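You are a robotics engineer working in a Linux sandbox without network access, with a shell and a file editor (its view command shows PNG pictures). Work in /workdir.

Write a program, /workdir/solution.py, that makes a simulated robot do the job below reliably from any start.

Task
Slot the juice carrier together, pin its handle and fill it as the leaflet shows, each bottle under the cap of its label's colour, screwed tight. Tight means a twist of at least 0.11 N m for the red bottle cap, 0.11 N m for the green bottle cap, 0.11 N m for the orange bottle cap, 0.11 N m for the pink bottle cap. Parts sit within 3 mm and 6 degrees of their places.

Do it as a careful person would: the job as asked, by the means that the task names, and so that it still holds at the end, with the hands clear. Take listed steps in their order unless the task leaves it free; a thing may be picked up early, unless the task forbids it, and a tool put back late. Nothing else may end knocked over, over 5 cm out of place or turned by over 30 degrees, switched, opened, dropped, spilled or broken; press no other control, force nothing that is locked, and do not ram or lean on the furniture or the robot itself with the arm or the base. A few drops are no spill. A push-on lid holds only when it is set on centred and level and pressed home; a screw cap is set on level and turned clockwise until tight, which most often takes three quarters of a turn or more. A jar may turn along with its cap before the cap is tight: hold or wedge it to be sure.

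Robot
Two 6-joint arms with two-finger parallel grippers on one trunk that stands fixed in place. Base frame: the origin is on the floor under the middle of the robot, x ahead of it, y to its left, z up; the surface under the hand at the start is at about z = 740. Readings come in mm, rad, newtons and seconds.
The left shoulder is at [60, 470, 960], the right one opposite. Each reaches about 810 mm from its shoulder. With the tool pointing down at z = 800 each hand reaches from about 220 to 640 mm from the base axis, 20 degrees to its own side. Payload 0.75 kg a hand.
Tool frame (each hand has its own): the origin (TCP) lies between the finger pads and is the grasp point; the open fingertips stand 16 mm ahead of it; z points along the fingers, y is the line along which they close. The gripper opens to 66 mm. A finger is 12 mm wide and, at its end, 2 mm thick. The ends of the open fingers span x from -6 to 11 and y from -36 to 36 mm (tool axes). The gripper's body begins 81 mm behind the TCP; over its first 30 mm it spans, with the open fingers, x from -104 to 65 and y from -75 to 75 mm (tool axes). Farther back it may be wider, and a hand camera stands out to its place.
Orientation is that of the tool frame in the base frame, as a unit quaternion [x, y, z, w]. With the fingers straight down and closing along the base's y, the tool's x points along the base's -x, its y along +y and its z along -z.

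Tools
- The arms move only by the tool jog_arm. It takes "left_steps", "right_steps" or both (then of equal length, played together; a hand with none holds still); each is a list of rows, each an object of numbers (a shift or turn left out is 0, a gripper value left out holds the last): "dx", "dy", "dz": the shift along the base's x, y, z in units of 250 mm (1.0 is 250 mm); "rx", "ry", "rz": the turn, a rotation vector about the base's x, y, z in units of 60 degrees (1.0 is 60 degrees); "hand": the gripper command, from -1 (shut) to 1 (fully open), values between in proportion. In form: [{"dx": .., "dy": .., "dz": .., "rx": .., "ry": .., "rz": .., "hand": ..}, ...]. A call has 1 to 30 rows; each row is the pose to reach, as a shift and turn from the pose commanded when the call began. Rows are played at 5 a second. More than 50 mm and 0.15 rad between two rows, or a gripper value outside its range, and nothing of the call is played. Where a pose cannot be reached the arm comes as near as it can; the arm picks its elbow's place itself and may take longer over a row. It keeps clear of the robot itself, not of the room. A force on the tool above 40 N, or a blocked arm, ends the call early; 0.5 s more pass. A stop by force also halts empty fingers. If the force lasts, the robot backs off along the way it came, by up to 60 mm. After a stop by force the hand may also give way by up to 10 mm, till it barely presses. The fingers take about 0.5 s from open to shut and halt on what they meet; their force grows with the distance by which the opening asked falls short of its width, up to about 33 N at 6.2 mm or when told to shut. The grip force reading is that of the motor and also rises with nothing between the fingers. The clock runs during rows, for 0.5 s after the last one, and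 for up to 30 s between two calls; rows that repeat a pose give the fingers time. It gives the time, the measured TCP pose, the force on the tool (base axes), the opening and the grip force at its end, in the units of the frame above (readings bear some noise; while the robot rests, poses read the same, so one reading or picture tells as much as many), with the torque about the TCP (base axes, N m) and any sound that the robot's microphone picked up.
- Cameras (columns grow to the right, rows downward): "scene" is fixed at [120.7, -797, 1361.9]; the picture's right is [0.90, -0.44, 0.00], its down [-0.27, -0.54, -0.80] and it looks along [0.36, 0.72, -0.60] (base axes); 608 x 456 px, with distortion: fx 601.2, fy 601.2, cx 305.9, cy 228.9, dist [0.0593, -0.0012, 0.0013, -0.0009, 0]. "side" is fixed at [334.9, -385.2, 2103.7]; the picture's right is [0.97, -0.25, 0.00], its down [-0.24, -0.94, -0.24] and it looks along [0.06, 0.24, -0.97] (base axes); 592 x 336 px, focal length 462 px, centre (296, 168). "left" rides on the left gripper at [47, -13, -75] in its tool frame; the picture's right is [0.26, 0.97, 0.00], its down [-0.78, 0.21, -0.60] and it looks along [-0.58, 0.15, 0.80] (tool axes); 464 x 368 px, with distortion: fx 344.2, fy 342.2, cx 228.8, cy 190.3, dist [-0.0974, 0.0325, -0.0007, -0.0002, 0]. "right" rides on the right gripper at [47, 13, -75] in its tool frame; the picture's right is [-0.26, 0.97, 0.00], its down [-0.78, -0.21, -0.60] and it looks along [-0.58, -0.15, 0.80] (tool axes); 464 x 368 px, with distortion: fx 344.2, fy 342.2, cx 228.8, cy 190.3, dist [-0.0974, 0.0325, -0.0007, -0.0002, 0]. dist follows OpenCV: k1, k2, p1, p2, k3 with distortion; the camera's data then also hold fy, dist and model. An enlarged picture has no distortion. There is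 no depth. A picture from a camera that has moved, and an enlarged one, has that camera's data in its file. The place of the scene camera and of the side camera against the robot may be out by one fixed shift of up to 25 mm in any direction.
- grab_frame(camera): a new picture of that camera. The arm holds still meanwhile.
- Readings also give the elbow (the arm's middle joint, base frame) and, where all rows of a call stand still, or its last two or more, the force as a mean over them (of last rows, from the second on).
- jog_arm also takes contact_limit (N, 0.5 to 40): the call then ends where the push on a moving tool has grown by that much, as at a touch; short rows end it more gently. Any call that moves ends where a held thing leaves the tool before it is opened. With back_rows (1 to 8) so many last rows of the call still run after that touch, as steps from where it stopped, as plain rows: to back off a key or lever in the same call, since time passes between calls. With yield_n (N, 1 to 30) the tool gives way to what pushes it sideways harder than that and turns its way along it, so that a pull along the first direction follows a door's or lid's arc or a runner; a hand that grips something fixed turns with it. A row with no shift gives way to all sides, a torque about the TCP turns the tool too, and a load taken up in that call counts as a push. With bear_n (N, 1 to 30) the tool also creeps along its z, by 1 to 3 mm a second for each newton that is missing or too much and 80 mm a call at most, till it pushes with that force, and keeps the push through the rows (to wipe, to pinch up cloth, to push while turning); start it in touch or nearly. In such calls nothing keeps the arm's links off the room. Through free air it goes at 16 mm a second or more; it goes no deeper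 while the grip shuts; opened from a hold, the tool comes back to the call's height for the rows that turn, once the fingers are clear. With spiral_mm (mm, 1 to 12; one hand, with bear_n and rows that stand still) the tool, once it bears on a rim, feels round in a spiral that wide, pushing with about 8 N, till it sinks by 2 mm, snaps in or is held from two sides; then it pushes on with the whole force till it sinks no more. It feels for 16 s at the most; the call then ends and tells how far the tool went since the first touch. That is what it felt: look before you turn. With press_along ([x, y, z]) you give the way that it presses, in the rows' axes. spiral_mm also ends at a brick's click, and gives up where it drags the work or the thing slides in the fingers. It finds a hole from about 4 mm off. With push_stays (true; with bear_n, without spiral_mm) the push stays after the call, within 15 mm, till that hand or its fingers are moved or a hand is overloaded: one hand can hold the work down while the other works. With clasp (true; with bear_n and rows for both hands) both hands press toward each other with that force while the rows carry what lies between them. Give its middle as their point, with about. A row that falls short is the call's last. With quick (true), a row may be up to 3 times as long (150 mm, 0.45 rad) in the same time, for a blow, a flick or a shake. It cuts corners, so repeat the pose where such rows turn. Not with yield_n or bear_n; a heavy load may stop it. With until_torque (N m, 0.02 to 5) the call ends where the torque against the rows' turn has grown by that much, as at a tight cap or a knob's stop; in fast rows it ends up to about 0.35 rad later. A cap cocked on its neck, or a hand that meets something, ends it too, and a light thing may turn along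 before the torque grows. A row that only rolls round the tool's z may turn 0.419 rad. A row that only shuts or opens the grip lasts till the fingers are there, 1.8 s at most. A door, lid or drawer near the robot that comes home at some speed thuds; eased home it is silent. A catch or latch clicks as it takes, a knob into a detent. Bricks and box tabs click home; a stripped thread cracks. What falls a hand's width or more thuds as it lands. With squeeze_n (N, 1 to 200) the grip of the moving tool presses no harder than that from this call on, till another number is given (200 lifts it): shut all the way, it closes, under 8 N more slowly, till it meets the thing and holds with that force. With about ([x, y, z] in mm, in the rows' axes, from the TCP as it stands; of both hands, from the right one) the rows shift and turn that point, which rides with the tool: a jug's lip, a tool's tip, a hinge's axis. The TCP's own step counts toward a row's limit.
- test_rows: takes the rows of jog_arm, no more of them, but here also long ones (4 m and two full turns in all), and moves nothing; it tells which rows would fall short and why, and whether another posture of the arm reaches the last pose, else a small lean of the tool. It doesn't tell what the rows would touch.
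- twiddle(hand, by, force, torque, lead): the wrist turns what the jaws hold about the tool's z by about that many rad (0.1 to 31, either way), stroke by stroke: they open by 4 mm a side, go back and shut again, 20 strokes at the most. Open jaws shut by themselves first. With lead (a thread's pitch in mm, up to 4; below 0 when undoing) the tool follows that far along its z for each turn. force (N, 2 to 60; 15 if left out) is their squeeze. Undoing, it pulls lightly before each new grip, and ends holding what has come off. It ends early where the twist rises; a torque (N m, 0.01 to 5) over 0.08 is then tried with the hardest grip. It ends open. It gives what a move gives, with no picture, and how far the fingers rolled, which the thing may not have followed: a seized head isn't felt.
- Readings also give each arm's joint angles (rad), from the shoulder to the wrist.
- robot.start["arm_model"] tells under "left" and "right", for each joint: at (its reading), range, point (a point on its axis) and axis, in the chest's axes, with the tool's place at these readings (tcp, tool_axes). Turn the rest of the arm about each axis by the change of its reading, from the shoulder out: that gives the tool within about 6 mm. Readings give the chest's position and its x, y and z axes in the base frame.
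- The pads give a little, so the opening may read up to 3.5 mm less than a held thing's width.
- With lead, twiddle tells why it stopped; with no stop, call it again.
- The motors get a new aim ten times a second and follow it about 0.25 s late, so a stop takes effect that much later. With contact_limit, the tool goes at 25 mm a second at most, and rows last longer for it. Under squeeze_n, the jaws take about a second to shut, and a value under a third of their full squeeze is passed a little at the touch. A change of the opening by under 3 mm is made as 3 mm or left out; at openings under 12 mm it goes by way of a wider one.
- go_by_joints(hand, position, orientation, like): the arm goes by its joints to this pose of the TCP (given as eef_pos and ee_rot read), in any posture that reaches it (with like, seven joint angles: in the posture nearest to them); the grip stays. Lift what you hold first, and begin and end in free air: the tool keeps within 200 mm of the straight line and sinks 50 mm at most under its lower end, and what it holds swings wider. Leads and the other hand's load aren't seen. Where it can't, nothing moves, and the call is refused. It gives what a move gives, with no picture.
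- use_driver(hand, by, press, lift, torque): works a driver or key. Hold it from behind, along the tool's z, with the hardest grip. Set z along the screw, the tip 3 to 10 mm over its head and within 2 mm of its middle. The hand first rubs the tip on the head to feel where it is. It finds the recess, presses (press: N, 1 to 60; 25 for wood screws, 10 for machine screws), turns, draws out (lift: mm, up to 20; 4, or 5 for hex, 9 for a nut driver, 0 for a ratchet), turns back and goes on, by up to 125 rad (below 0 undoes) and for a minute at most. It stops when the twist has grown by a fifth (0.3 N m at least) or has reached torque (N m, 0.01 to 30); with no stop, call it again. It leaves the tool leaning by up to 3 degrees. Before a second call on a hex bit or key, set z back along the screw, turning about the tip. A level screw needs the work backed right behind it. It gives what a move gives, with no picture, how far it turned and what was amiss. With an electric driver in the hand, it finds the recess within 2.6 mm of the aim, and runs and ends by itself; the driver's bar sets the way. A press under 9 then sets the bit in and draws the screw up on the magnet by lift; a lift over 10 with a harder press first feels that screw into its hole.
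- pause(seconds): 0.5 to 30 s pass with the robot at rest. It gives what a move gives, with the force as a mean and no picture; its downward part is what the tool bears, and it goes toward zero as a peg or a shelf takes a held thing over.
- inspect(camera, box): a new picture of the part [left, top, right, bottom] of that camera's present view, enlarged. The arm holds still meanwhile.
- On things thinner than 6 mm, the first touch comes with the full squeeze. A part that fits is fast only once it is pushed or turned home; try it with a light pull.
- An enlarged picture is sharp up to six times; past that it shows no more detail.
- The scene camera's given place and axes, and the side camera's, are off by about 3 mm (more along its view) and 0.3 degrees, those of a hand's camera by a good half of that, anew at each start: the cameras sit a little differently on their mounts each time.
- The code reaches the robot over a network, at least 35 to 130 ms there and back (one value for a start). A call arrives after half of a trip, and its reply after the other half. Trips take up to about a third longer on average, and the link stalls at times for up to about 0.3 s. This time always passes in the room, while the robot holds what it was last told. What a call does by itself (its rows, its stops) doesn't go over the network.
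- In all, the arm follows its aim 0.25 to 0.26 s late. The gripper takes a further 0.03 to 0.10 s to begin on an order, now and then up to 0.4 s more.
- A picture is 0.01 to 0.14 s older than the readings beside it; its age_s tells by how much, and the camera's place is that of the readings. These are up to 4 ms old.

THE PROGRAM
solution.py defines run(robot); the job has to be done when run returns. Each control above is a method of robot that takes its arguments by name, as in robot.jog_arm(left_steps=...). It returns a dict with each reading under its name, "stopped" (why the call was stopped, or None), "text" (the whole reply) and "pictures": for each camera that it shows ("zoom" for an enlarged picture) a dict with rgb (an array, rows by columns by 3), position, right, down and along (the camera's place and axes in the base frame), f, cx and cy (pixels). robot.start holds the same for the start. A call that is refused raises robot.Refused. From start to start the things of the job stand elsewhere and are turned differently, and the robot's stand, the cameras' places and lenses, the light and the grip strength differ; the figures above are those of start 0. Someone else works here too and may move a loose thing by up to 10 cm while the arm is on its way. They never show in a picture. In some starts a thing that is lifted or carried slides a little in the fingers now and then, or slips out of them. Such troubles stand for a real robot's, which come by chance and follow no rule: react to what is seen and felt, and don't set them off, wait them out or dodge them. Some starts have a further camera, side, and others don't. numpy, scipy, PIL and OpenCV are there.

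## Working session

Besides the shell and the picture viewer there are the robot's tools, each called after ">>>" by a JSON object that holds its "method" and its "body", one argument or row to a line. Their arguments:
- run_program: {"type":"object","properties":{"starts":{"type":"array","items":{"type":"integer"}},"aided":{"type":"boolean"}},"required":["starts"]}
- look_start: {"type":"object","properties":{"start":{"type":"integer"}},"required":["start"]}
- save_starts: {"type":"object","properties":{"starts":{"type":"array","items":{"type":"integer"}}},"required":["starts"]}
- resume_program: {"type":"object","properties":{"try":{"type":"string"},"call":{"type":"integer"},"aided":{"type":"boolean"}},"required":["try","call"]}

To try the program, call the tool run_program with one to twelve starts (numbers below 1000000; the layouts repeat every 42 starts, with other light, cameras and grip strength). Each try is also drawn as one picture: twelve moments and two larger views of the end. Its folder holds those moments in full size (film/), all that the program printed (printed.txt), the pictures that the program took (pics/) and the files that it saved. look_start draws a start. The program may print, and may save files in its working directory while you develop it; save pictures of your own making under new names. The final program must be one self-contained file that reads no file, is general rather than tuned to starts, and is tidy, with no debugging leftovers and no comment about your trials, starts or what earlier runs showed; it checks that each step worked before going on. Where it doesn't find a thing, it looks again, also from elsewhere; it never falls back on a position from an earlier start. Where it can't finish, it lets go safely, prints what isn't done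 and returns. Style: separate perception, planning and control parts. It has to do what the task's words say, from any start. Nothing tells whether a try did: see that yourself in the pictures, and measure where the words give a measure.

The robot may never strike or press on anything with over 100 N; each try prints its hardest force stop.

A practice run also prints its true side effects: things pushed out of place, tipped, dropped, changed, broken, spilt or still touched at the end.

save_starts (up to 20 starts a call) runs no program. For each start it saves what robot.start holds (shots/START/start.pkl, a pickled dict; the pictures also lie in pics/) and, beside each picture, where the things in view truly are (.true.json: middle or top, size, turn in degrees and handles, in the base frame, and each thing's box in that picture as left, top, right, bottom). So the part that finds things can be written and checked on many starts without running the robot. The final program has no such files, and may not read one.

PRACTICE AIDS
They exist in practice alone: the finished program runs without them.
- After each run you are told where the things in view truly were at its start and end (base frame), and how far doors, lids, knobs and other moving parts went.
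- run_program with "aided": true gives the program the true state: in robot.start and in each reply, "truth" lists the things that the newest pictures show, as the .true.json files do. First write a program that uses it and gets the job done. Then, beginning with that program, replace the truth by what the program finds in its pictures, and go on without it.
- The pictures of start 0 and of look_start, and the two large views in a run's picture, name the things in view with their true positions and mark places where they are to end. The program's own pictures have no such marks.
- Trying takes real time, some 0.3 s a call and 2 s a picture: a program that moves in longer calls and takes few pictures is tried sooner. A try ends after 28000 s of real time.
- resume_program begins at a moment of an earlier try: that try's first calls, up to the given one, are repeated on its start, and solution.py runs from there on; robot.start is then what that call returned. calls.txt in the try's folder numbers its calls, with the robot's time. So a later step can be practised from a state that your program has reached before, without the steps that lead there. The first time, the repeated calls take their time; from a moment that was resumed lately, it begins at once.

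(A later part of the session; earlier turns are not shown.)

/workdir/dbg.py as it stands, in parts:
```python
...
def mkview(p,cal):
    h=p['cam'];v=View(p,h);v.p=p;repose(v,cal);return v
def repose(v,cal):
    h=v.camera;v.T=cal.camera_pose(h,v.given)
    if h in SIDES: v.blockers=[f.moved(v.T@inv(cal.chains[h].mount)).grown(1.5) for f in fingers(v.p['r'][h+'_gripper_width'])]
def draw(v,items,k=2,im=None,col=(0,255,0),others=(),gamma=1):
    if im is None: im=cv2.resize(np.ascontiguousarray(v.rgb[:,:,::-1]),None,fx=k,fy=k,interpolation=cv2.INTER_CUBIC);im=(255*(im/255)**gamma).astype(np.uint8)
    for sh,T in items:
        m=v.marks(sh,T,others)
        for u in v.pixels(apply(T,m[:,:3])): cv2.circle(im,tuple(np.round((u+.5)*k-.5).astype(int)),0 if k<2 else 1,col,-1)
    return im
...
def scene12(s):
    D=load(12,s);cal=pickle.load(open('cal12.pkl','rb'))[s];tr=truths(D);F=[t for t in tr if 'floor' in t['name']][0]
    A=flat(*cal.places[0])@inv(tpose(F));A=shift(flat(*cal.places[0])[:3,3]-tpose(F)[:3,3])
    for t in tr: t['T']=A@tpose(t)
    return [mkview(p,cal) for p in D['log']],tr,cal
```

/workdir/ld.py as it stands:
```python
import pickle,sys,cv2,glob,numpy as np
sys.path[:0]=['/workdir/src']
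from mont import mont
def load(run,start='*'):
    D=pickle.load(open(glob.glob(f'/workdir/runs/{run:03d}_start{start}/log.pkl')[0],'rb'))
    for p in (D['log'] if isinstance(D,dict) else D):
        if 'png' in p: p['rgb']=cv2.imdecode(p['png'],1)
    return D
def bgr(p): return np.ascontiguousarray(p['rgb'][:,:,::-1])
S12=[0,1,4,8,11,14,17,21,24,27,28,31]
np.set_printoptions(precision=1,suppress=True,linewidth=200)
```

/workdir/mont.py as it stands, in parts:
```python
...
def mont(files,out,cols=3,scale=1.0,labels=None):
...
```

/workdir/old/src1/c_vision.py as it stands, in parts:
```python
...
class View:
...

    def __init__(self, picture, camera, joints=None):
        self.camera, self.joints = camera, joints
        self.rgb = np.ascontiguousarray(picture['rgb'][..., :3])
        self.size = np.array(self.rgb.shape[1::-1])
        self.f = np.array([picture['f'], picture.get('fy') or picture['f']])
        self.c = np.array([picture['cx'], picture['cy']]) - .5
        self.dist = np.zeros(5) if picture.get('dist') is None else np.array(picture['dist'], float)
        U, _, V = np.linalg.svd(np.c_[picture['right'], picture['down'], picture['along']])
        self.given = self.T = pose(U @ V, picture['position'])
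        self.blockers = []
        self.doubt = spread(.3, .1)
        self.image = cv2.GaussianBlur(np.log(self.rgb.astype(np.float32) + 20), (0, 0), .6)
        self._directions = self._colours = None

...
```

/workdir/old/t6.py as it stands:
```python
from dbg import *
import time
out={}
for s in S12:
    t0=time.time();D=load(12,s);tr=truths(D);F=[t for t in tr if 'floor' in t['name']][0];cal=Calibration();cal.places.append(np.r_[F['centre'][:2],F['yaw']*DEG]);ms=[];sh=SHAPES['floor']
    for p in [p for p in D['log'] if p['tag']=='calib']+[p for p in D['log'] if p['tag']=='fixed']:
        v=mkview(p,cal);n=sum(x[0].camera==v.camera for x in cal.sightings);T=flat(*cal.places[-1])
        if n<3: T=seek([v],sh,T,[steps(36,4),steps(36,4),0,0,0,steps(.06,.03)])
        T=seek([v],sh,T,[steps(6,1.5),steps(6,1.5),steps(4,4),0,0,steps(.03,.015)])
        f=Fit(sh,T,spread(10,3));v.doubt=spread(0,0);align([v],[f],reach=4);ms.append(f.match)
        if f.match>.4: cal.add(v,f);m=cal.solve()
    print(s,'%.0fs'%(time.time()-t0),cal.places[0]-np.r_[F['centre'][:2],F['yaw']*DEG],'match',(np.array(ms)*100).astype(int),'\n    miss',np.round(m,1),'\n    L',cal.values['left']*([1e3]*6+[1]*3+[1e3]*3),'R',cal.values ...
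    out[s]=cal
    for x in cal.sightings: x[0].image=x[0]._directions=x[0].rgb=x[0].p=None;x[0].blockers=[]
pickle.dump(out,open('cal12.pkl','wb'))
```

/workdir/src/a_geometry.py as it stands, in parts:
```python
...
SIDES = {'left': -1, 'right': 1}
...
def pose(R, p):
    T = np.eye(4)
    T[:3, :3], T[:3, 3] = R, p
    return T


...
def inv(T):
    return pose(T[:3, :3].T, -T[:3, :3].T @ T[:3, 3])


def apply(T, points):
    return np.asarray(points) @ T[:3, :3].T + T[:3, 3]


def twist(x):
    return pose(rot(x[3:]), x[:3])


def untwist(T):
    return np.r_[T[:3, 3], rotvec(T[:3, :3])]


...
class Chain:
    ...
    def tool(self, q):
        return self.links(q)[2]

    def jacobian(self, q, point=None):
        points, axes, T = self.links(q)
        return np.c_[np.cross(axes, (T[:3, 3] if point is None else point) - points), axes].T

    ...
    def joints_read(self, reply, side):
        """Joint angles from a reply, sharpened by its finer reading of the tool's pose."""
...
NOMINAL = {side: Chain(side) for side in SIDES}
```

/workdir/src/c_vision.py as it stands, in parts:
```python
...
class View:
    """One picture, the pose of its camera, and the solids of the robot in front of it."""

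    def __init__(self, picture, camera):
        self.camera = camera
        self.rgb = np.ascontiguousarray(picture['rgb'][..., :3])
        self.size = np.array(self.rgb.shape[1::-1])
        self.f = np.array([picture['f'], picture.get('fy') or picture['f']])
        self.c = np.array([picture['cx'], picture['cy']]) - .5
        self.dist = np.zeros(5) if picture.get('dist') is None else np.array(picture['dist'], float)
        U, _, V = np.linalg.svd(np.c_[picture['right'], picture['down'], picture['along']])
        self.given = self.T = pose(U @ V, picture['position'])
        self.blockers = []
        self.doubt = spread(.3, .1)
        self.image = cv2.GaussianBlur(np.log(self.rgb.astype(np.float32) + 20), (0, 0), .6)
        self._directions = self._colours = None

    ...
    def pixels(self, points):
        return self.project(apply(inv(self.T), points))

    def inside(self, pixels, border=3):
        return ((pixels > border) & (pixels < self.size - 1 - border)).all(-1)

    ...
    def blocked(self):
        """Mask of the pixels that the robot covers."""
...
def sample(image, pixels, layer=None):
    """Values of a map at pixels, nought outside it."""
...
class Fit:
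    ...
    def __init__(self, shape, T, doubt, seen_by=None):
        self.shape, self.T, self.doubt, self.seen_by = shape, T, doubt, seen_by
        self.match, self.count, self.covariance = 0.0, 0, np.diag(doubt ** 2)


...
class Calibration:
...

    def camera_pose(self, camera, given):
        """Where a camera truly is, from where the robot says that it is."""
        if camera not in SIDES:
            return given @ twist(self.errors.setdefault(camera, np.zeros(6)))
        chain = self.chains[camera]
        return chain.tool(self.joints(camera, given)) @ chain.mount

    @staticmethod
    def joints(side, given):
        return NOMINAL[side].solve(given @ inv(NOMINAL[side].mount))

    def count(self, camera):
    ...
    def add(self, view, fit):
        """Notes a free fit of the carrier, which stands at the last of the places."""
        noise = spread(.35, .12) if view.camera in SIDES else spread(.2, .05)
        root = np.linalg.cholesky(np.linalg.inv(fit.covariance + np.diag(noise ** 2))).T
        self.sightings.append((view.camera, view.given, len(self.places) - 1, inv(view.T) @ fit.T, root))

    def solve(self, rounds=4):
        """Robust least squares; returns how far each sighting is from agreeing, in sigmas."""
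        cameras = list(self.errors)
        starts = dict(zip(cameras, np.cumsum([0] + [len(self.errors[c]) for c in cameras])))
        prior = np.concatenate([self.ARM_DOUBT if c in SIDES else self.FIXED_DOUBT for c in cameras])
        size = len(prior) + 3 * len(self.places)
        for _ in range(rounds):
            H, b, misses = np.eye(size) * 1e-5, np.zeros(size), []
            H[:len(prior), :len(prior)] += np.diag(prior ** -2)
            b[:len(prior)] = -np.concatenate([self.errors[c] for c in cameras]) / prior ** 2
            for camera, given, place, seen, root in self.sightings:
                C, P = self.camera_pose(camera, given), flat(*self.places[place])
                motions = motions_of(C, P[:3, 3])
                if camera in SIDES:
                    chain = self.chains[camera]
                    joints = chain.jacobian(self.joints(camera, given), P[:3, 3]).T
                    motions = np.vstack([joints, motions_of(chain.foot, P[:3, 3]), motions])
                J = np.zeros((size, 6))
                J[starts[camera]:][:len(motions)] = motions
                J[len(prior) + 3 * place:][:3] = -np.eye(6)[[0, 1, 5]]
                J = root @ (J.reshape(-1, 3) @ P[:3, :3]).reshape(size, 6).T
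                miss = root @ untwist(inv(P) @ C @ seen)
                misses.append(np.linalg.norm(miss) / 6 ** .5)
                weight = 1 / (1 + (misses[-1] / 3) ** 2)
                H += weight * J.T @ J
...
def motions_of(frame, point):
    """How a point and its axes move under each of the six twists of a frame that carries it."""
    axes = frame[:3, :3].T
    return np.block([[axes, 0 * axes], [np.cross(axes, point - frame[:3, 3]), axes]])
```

```bash
cd /workdir && cat > t1.py <<'E'
from dbg import *
for s in range(32):
  st=pickle.load(open(f'shots/{s}/start.pkl','rb'))
  for h in SIDES:
    p=st['pictures'][h] if 'pictures' in st else st[h];c=NOMINAL[h]
    d=untwist(inv(c.tool(c.joints_read(st,h))@c.mount)@View(p,h).given)*[1,1,1,1e3,1e3,1e3]
    if np.abs(d[:3]).max()>.7: print(s,h,d,p['f'],p['rgb'].shape,st[h+'_eef_pos'],st[h+'_joint angles'])
for s in S12[:6]:
    D=load(12,s)
    for h in SIDES:
        c=NOMINAL[h];d=np.array([untwist(inv(c.tool(c.joints_read(p['r'],h))@c.mount)@View(p,h).given)*[1,1,1,1e3,1e3,1e3] for p in D['log'] if p['cam']==h]);print(s,h,np.median(d,0))
E
python3 t1.py
cat > t2.py <<'E'
from dbg import *
ims=[]
for s in S12:
    V,tr,cal=scene12(s)
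    xs=np.arange(950,100,-2.);ys=np.arange(500,-700,-2.);P=np.stack(np.broadcast_arrays(xs[:,None],ys[None],740.),-1)
    st=[]
    for v in V:
        if v.p['tag']=='calib': continue
        u=v.pixels(P);d=apply(inv(v.T),P);ok=v.inside(u)&(d[...,2]>0)&(np.abs(d[...,:2]).max(-1)<d[...,2]);ok&=~sample(v.blocked(),u).astype(bool)
        im=cv2.remap(v.rgb,u.astype(np.float32),None,cv2.INTER_LINEAR).astype(np.float32);im[~ok]=np.nan;st.append(im)
    ims.append(np.nan_to_num(np.nanmedian(st,0))[...,::-1].astype(np.uint8))
mont(ims,'v/a.png',3,1,list(map(str,S12)))
E
python3 t2.py 2>/dev/null
```

```text
0 right [-0.1 -1.1 -0.8 -0.7 -0.5  1.2] 344.2 (368, 464, 3) [359.4, -212.0, 998.3] [0.712, 0.145, 0.0, 1.593, 0.0, 1.417, 0.707]
1 right [-1.5 -0.5 -0.3  0.2  0.4 -0.5] 344.2 (368, 464, 3) [322.6, -143.0, 1047.4] [0.894, 0.216, 0.0, 1.332, 0.0, 1.609, 0.89]
2 right [ 0.9  0.5  0.5 -2.1 -1.1  0.2] 344.2 (368, 464, 3) [343.9, -75.3, 992.3] [0.948, 0.475, 0.0, 1.122, -0.002, 1.564, 0.942]
3 right [ 0.5 -0.8 -0.4 -0.9  1.  -2.3] 344.2 (368, 464, 3) [343.6, -77.9, 995.2] [0.944, 0.464, 0.0, 1.129, 0.0, 1.566, 0.941]
4 right [ 0.4 -1.4 -0.9 -0.8  1.3 -1.9] 344.2 (368, 464, 3) [280.1, -68.6, 1059.0] [1.07, 0.367, 0.0, 1.07, 0.002, 1.719, 1.063]
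5 right [ 1.1  0.4  0.2 -0.4 -0.7 -0.3] 344.2 (368, 464, 3) [367.3, -197.6, 1011.9] [0.724, 0.19, 0.0, 1.487, 0.0, 1.48, 0.721]
6 right [ 1.3 -0.5 -0.9 -0.3  1.5 -0.8] 344.2 (368, 464, 3) [378.8, -174.1, 998.2] [0.749, 0.281, 0.0, 1.403, 0.0, 1.475, 0.744]
7 right [ 0.4  1.2  0.7 -0.5 -0.9  0.5] 344.2 (368, 464, 3) [278.6, -74.4, 1079.2] [1.066, 0.358, 0.0, 1.014, 0.0, 1.785, 1.061]
8 right [-0.1  0.9  0.7 -0.5 -0.  -1.9] 344.2 (368, 464, 3) [458.6, -269.3, 977.3] [0.468, 0.328, 0.0, 1.401, -0.002, 1.428, 0.464]
9 right [ 1.1  0.7  0.3  0.1 -0.7  0.1] 344.2 (368, 464, 3) [311.6, -166.6, 1083.5] [0.88, 0.133, 0.0, 1.325, -0.002, 1.698, 0.876]
10 right [-0.8 -1.  -0.4 -0.9  1.  -0.4] 344.2 (368, 464, 3) [278.3, -75.6, 1058.7] [1.066, 0.34, 0.0, 1.112, -0.002, 1.705, 1.061]
12 right [-0.4  0.8  0.6 -1.9 -0.8  2.7] 344.2 (368, 464, 3) [268.6, -105.8, 1070.2] [1.051, 0.223, 0.0, 1.244, 0.0, 1.689, 1.045]
13 right [ 1.  -0.3  0.4  0.4  0.9 -0.2] 344.2 (368, 464, 3) [265.2, -114.1, 1067.2] [1.049, 0.188, 0.0, 1.304, 0.0, 1.665, 1.044]
14 right [ 1.  -0.1 -0.  -1.4  1.5  1.5] 344.2 (368, 464, 3) [371.7, -281.2, 1014.0] [0.546, 0.038, 0.0, 1.679, -0.002, 1.442, 0.543]
15 right [-0.9 -0.7 -0.2 -1.8 -0.7  1.7] 344.2 (368, 464, 3) [369.0, -194.5, 1003.5] [0.728, 0.206, 0.0, 1.494, 0.0, 1.459, 0.724]
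16 right [-0.9 -0.8 -0.5  0.  -0.6  0.8] 344.2 (368, 464, 3) [424.8, -263.5, 1019.9] [0.515, 0.218, 0.0, 1.421, -0.002, 1.518, 0.511]
17 right [ 1.   0.7  0.4 -2.   0.5 -1.2] 344.2 (368, 464, 3) [340.9, -241.5, 1050.1] [0.682, 0.017, 0.0, 1.583, 0.0, 1.553, 0.681]
18 right [-1.   0.7  0.6 -0.3  1.6  1.2] 344.2 (368, 464, 3) [343.1, -78.6, 1001.5] [0.944, 0.459, 0.0, 1.117, 0.0, 1.583, 0.939]
19 right [ 1.3 -0.3 -0.1 -1.2 -1.3  1.5] 344.2 (368, 464, 3) [270.3, -101.2, 1067.5] [1.052, 0.239, 0.0, 1.232, 0.0, 1.686, 1.047]
20 right [ 0.5 -1.1 -0.5 -2.1  1.   1. ] 344.2 (368, 464, 3) [343.2, -78.9, 984.1] [0.944, 0.461, 0.0, 1.171, 0.0, 1.527, 0.939]
21 right [ 0.1 -1.4 -0.8 -1.4 -1.4 -0.3] 344.2 (368, 464, 3) [344.2, -236.2, 1074.9] [0.688, 0.038, 0.0, 1.475, 0.002, 1.642, 0.684]
22 right [-1.5 -0.1  0.1 -0.8 -1.   1.3] 344.2 (368, 464, 3) [379.0, -173.9, 991.3] [0.749, 0.283, 0.0, 1.422, -0.002, 1.45, 0.744]
23 left [ 0.3 -0.8 -0.  -0.9 -0.2 -0.1] 344.2 (368, 464, 3) [368.7, 195.6, 1021.7] [0.726, 0.195, 0.0, 1.447, 0.002, 1.513, 0.721]
23 right [-1.1 -0.5  0.  -1.9 -1.1 -0.8] 344.2 (368, 464, 3) [321.0, -145.9, 1063.1] [0.892, 0.208, 0.0, 1.292, 0.002, 1.658, 0.888]
24 right [-1.4  0.1  0.2 -1.2  1.5  0.6] 344.2 (368, 464, 3) [386.0, -255.0, 988.4] [0.583, 0.136, 0.0, 1.641, 0.0, 1.381, 0.579]
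25 right [ 0.9 -1.  -0.5 -1.5  1.6  0.6] 344.2 (368, 464, 3) [308.8, -170.8, 1078.3] [0.876, 0.113, 0.0, 1.368, 0.0, 1.674, 0.873]
26 right [-0.9 -0.3  0.1 -1.4 -0.3  1.7] 344.2 (368, 464, 3) [420.3, -305.4, 1020.5] [0.428, 0.14, 0.0, 1.527, 0.003, 1.492, 0.422]
27 right [ 1.4  0.4  0.3 -0.9  1.6  0.9] 344.2 (368, 464, 3) [279.8, -71.0, 1041.2] [1.066, 0.351, 0.0, 1.154, 0.0, 1.653, 1.061]
28 right [1.  0.1 0.3 1.  0.4 1.5] 344.2 (368, 464, 3) [332.7, -117.8, 1029.3] [0.913, 0.312, 0.0, 1.253, -0.002, 1.593, 0.909]
29 right [ 1.5  0.7  0.6  0.8 -0.7 -1. ] 344.2 (368, 464, 3) [333.3, -114.0, 1042.7] [0.916, 0.325, 0.0, 1.189, 0.0, 1.642, 0.913]
30 right [-1.5  0.1 -0.4  1.   0.7  0.8] 344.2 (368, 464, 3) [371.5, -188.5, 1001.7] [0.735, 0.225, 0.0, 1.47, 0.0, 1.461, 0.73]
31 right [ 1.2  0.7  0.6 -1.5  1.  -0.6] 344.2 (368, 464, 3) [471.5, -303.4, 979.7] [0.384, 0.319, 0.0, 1.408, 0.002, 1.428, 0.38]
0 left [ 0.4  0.2  0.1 -1.  -0.7  0.8]
0 right [ 0.5 -0.6 -0.5 -2.   0.3  1.6]
1 left [ 0.1  0.1  0.1 -1.6 -0.3 -0.4]
1 right [-0.7 -0.4 -0.6 -1.4  0.8  0.3]
4 left [ 0.2  0.4  0.1 -0.6  1.1 -1.6]
4 right [ 0.9 -0.4 -0.4 -0.8  1.8 -0.5]
8 left [-0.2  0.1  0.3 -1.7 -0.2 -3. ]
8 right [-0.6  0.2  0.8  0.4  0.8 -1.1]
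11 left [ 0.2 -0.2  0.3 -1.3 -1.2  1.1]
11 right [-0.1  0.2  1.1 -1.9  0.1  1.1]
14 left [-0.   0.3  0.7 -1.5 -0.8  0.4]
14 right [ 0.5  0.5  1.  -2.5  0.5  0.8]
```

View /workdir/v/a.png

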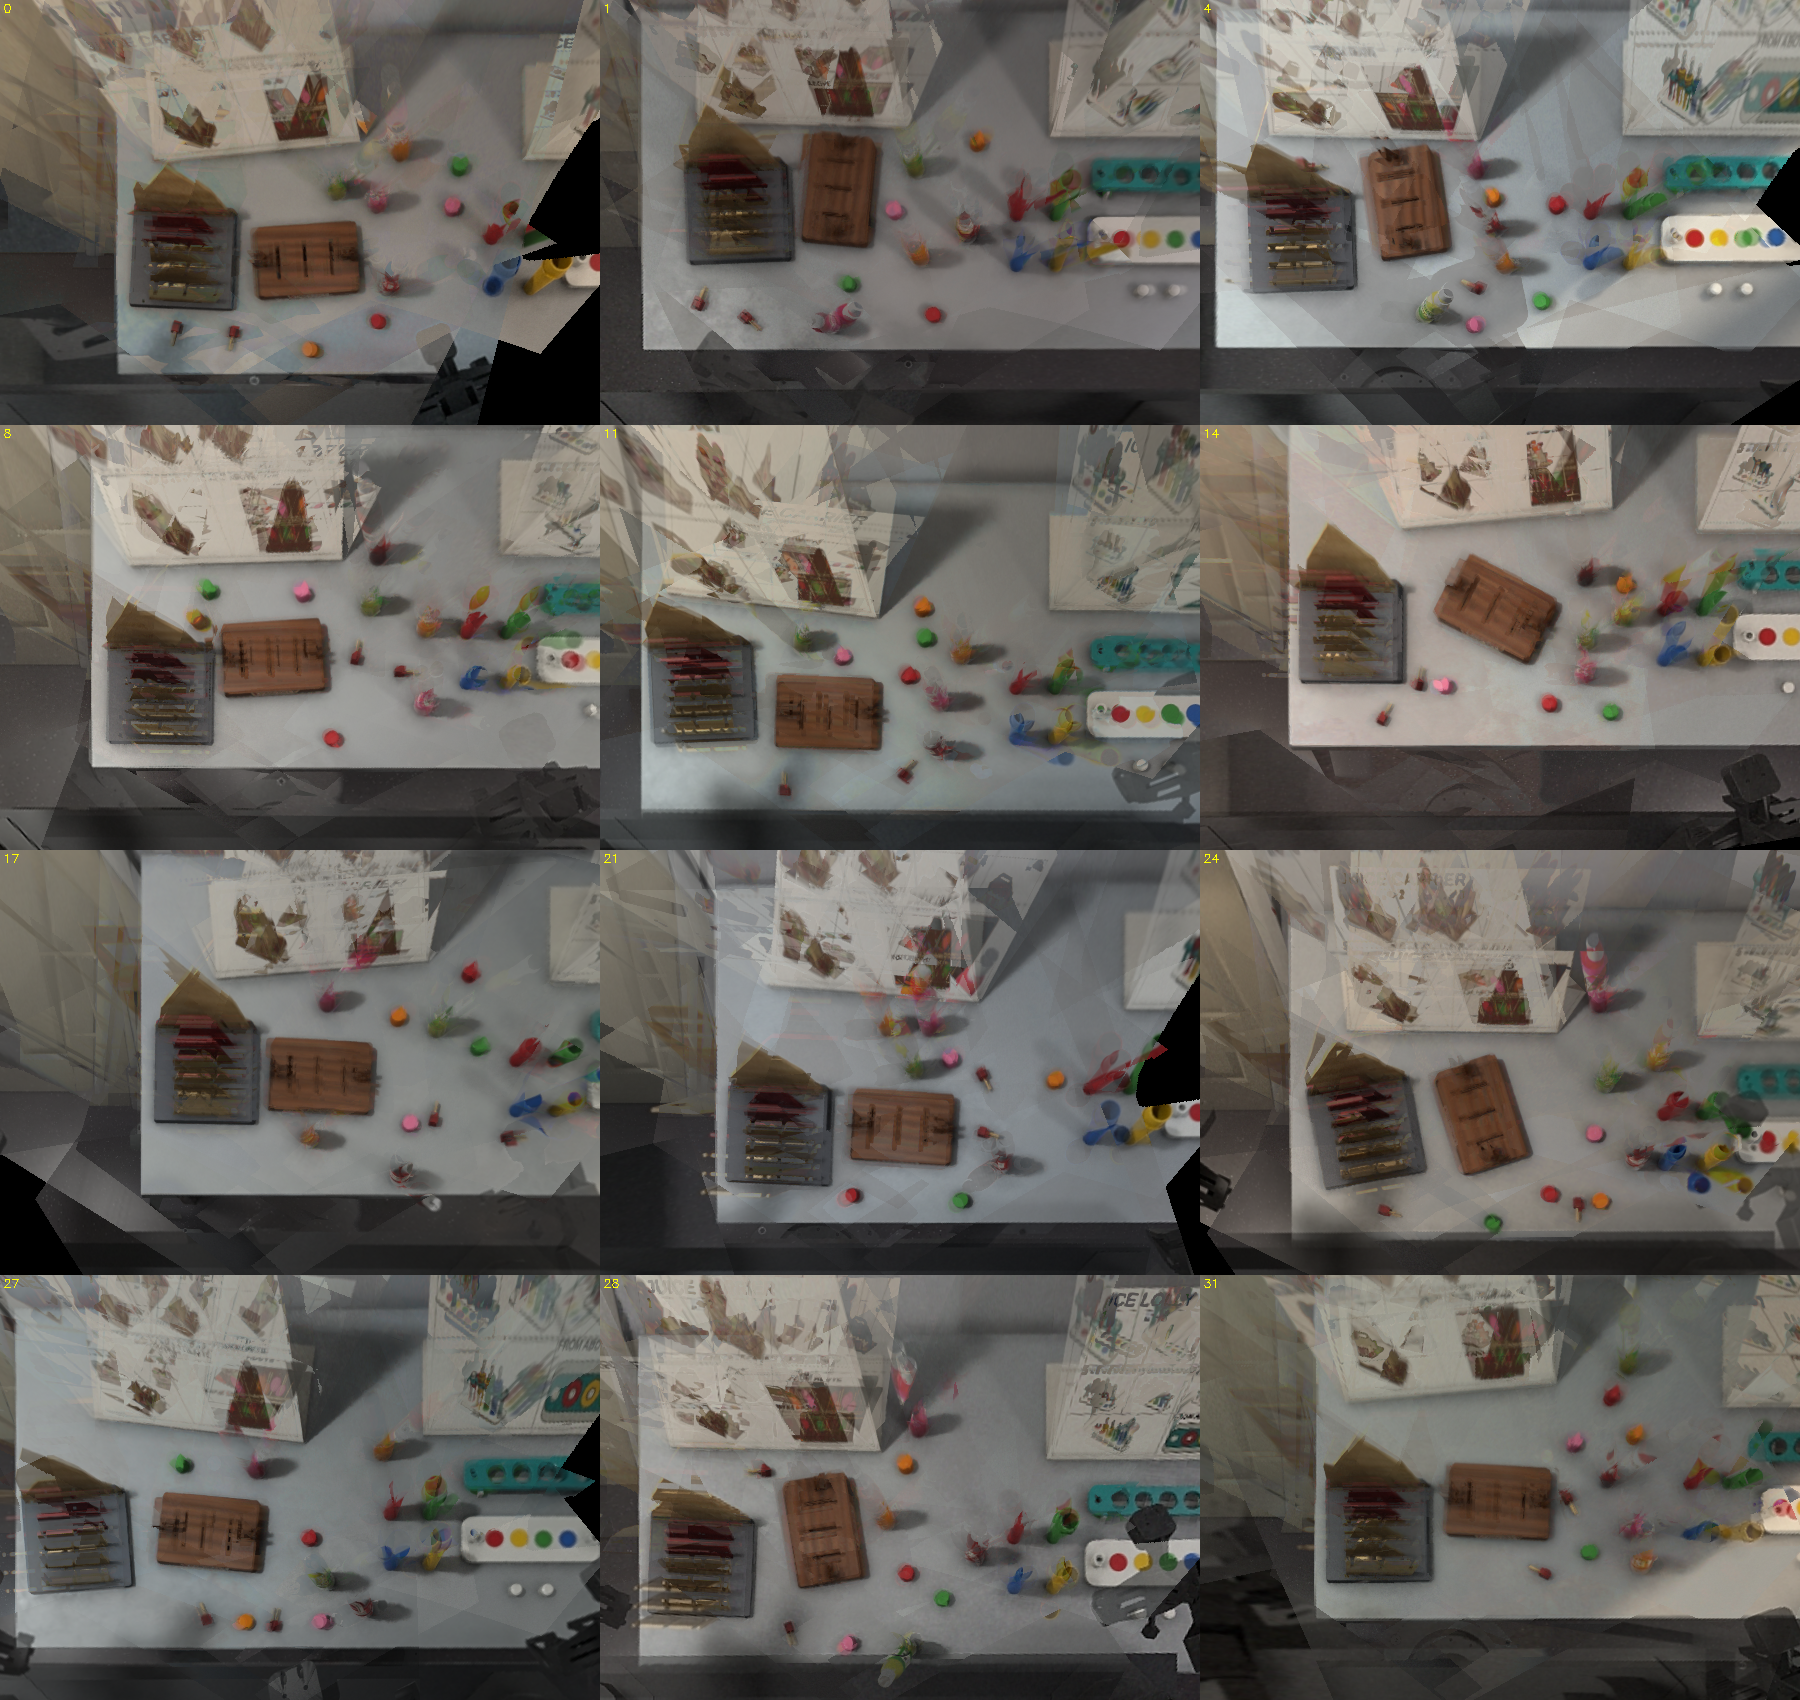

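```bash
cd /workdir && cat > t1.py <<'E'
from dbg import *
def rd(r,h): return pose(Rotation.from_quat(r[h+'_ee_rot']).as_matrix(),r[h+'_eef_pos'])
for s in S12[:7]:
    D=load(12,s);st=pickle.load(open(f'shots/{s}/start.pkl','rb'))
    for h in SIDES:
        c=NOMINAL[h];L=[p for p in D['log'] if p['cam']==h]
        a=np.array([rd(p['r'],h)[:3,3]-c.tool(np.array(p['r'][h+'_joint angles'])[[0,1,3,4,5,6]])[:3,3] for p in L])
        b=np.array([(View(p,h).given@inv(c.mount))[:3,3]-rd(p['r'],h)[:3,3] for p in L])
        b2=np.array([untwist(inv(rd(p['r'],h)@c.mount)@View(p,h).given)*[1,1,1,1e3,1e3,1e3] for p in L])
        print(s,h,'tcp-fk',np.median(a,0),a.std(0),'cam-tcp',np.median(b,0),np.median(b2,0),st['chest position'],st['arm_model'][h]['joints'][0]['point'] if 'joints' in st['arm_model'][h] else st['arm_model'][h], L[3]['r']['chest position'])
E
python3 t1.py | cut -c1-260
```

```text
0 left tcp-fk [-0.2 -0.2  0.1] [0.3 0.2 0.2] cam-tcp [ 0.3 -0.   0.2] [ 0.4  0.3  0.1 -0.4 -0.1  1.6] [0.1, -0.1, 959.9] {'at': [1.06483, 0.34051, 0.0, 1.10741, -0.00052, 1.7092, 1.06081], 'range': [[-3.05433, 3.05433], [-1.81514, 1.22173], [0.0, 0.0], [0.0349
0 right tcp-fk [-0.  -0.  -0.1] [0.3 0.2 0.3] cam-tcp [-1.1  0.4  0.1] [ 0.5 -0.6 -0.6 -1.9  0.2  0.8] [0.1, -0.1, 959.9] {'at': [0.71157, 0.14556, 0.0, 1.59349, -0.0007, 1.41791, 0.70773], 'range': [[-3.05433, 3.05433], [-1.81514, 1.22173], [0.0, 0.0], [0.034
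1 left tcp-fk [ 0.  -0.1  0.2] [0.2 0.2 0.3] cam-tcp [0.1 0.2 0.2] [ 0.3  0.1  0.1 -0.8 -1.   0.2] [-0.1, 0.1, 959.9] {'at': [1.04301, 0.14678, 0.0, 1.3001, 0.00052, 1.71095, 1.03917], 'range': [[-3.05433, 3.05433], [-1.81514, 1.22173], [0.0, 0.0], [0.03491, 3
1 right tcp-fk [ 0.1 -0.   0. ] [0.2 0.2 0.3] cam-tcp [-0.5 -1.   0. ] [-0.8 -0.3 -0.6 -0.8  1.4 -0.6] [-0.1, 0.1, 959.9] {'at': [0.89413, 0.21625, 0.0, 1.33134, 0.00087, 1.60989, 0.88959], 'range': [[-3.05433, 3.05433], [-1.81514, 1.22173], [0.0, 0.0], [0.034
4 left tcp-fk [ 0.1 -0.1  0.3] [0.2 0.3 0.4] cam-tcp [0.4 0.2 0.2] [ 0.4  0.2 -0.  -0.5  0.2 -0.4] [-0.0, -0.1, 960.0] {'at': [0.68417, 0.03805, 0.0, 1.70536, -0.00035, 1.41476, 0.68173], 'range': [[-3.05433, 3.05433], [-1.81514, 1.22173], [0.0, 0.0], [0.03491
4 right tcp-fk [ 0. -0.  0.] [0.2 0.2 0.4] cam-tcp [-1.   1.   0.2] [ 0.9 -0.4 -0.4 -0.3  1.5 -1.1] [-0.0, -0.1, 960.0] {'at': [1.06901, 0.36722, 0.0, 1.07006, 0.00087, 1.7188, 1.06221], 'range': [[-3.05433, 3.05433], [-1.81514, 1.22173], [0.0, 0.0], [0.03491,
8 left tcp-fk [-0.2 -0.3 -0.1] [0.3 0.2 0.3] cam-tcp [ 0.2 -0.6 -0.1] [-0.1  0.1  0.3 -1.  -0.  -2.5] [0.0, 0.0, 960.0] {'at': [0.91106, 0.31713, 0.0, 1.40202, -0.00087, 1.4399, 0.90687], 'range': [[-3.05433, 3.05433], [-1.81514, 1.22173], [0.0, 0.0], [0.03491
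8 right tcp-fk [ 0.1 -0.   0.1] [0.3 0.2 0.3] cam-tcp [ 1.2 -0.1 -0.3] [-0.5  0.2  0.9  1.6  0.9 -1.4] [0.0, 0.0, 960.0] {'at': [0.4674, 0.32847, 0.0, 1.40167, -0.0014, 1.42698, 0.46408], 'range': [[-3.05433, 3.05433], [-1.81514, 1.22173], [0.0, 0.0], [0.03491
11 left tcp-fk [-0.1  0.  -0. ] [0.2 0.3 0.2] cam-tcp [ 0.4 -0.4 -0.2] [ 0.2 -0.2  0.4 -1.2 -0.9  1.7] [-0.1, -0.1, 960.0] {'at': [0.69813, 0.08779, 0.0, 1.39801, -0.00035, 1.67255, 0.69464], 'range': [[-3.05433, 3.05433], [-1.81514, 1.22173], [0.0, 0.0], [0.0
11 right tcp-fk [0.  0.  0.3] [0.3 0.2 0.4] cam-tcp [ 1.3  0.7 -0.1] [-0.1  0.4  1.1 -1.   0.2  0.4] [-0.1, -0.1, 960.0] {'at': [0.90216, 0.25639, 0.0, 1.29573, 0.00192, 1.60413, 0.89745], 'range': [[-3.05433, 3.05433], [-1.81514, 1.22173], [0.0, 0.0], [0.0349
14 left tcp-fk [-0.  -0.1  0.3] [0.4 0.2 0.3] cam-tcp [ 0.7 -0.3  0. ] [ 0.   0.3  0.6 -1.7 -0.5  1.4] [0.1, 0.0, 960.1] {'at': [0.92328, 0.37053, 0.0, 1.11963, 0.00209, 1.66871, 0.91839], 'range': [[-3.05433, 3.05433], [-1.81514, 1.22173], [0.0, 0.0], [0.0349
14 right tcp-fk [ 0.1 -0.   0.1] [0.2 0.2 0.3] cam-tcp [1.1 1.1 0.1] [ 0.4  0.6  1.  -1.4  1.   0.3] [0.1, 0.0, 960.1] {'at': [0.54594, 0.0377, 0.0, 1.67936, -0.0014, 1.44112, 0.5428], 'range': [[-3.05433, 3.05433], [-1.81514, 1.22173], [0.0, 0.0], [0.03491, 3
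17 left tcp-fk [ 0.1  0.1 -0. ] [0.2 0.2 0.3] cam-tcp [ 0.4 -0.5  0. ] [-0.2  0.1  0.6 -1.5  0.4  0.1] [-0.1, 0.0, 960.0] {'at': [1.09362, 0.53075, 0.0, 0.8313, 0.0, 1.79839, 1.08891], 'range': [[-3.05433, 3.05433], [-1.81514, 1.22173], [0.0, 0.0], [0.03491, 3
17 right tcp-fk [ 0.1 -0.1 -0. ] [0.3 0.3 0.3] cam-tcp [1.4 0.6 0.1] [ 0.1  0.6  1.  -1.4  0.9 -0.8] [-0.1, 0.0, 960.0] {'at': [0.68277, 0.01745, 0.0, 1.58354, -0.00017, 1.55404, 0.68103], 'range': [[-3.05433, 3.05433], [-1.81514, 1.22173], [0.0, 0.0], [0.0349
```

```bash
cd /workdir && python3 - <<'E'
s=open('src/c_vision.py').read()
s=s.replace("def __init__(self, picture, camera):\n        self.camera = camera","def __init__(self, picture, camera, joints=None):\n        self.camera, self.joints = camera, joints")
s=s.replace('''    def camera_pose(self, camera, given):
        """Where a camera truly is, from where the robot says that it is."""
        if camera not in SIDES:
            return given @ twist(self.errors.setdefault(camera, np.zeros(6)))
        chain = self.chains[camera]
        return chain.tool(self.joints(camera, given)) @ chain.mount

    @staticmethod
    def joints(side, given):
        return NOMINAL[side].solve(given @ inv(NOMINAL[side].mount))
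''','''    def camera_pose(self, camera, given, joints):
        """Where a camera truly is: a fixed one from its given pose, a hand's from the arm's joints."""
        if camera not in SIDES:
            return given @ twist(self.errors.setdefault(camera, np.zeros(6)))
        return self.chains[camera].tool(joints) @ self.chains[camera].mount
''')
s=s.replace("self.sightings.append((view.camera, view.given, len(self.places) - 1, inv(view.T) @ fit.T, root))","self.sightings.append((view.camera, view.given, view.joints, len(self.places) - 1, inv(view.T) @ fit.T, root))")
s=s.replace("for camera, given, place, seen, root in","for camera, given, joints, place, seen, root in").replace("self.camera_pose(camera, given), flat","self.camera_pose(camera, given, joints), flat")
s=s.replace('''                    joints = chain.jacobian(self.joints(camera, given), P[:3, 3]).T
                    motions = np.vstack([joints, motions_of(chain.foot, P[:3, 3]), motions])''','''                    motions = np.vstack([chain.jacobian(joints, P[:3, 3]).T, motions_of(chain.foot, P[:3, 3]), motions])''')
open('src/c_vision.py','w').write(s)
s=open('dbg.py').read()
s=s.replace("v=View(p,h);v.p=p;","v=View(p,h);v.p=p;v.joints=NOMINAL[h].solve(v.given@inv(NOMINAL[h].mount)) if h in SIDES else None;").replace("cal.camera_pose(h,v.given)","cal.camera_pose(h,v.given,v.joints)")
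open('dbg.py','w').write(s)
E
python3 t6.py >/dev/null; cat > t2.py <<'E'
from dbg import *
ims=[]
for s,idx in ((4,[0,2]),(14,[0]),(27,[0]),(21,[5]),(8,[0])):
    V,tr,cal=scene12(s)
    B=[t for t in tr if 'board' in t['name']];c=np.mean([t['T'][:3,3] for t in B],0)+[0,0,25]
    for i in idx:
        v=V[i];k=6 if v.camera=='scene' else 2.6
        im=draw(v,[],k,gamma=.7)
        u=(v.pixels(c)*k).astype(int);im=cv2.copyMakeBorder(im,500,500,500,500,0);ims.append(im[u[1]+500-330:u[1]+500+330,u[0]+500-330:u[0]+500+330])
mont(ims,'v/a.png',3,1)
E
python3 t2.py
```

```text
(no output)
```

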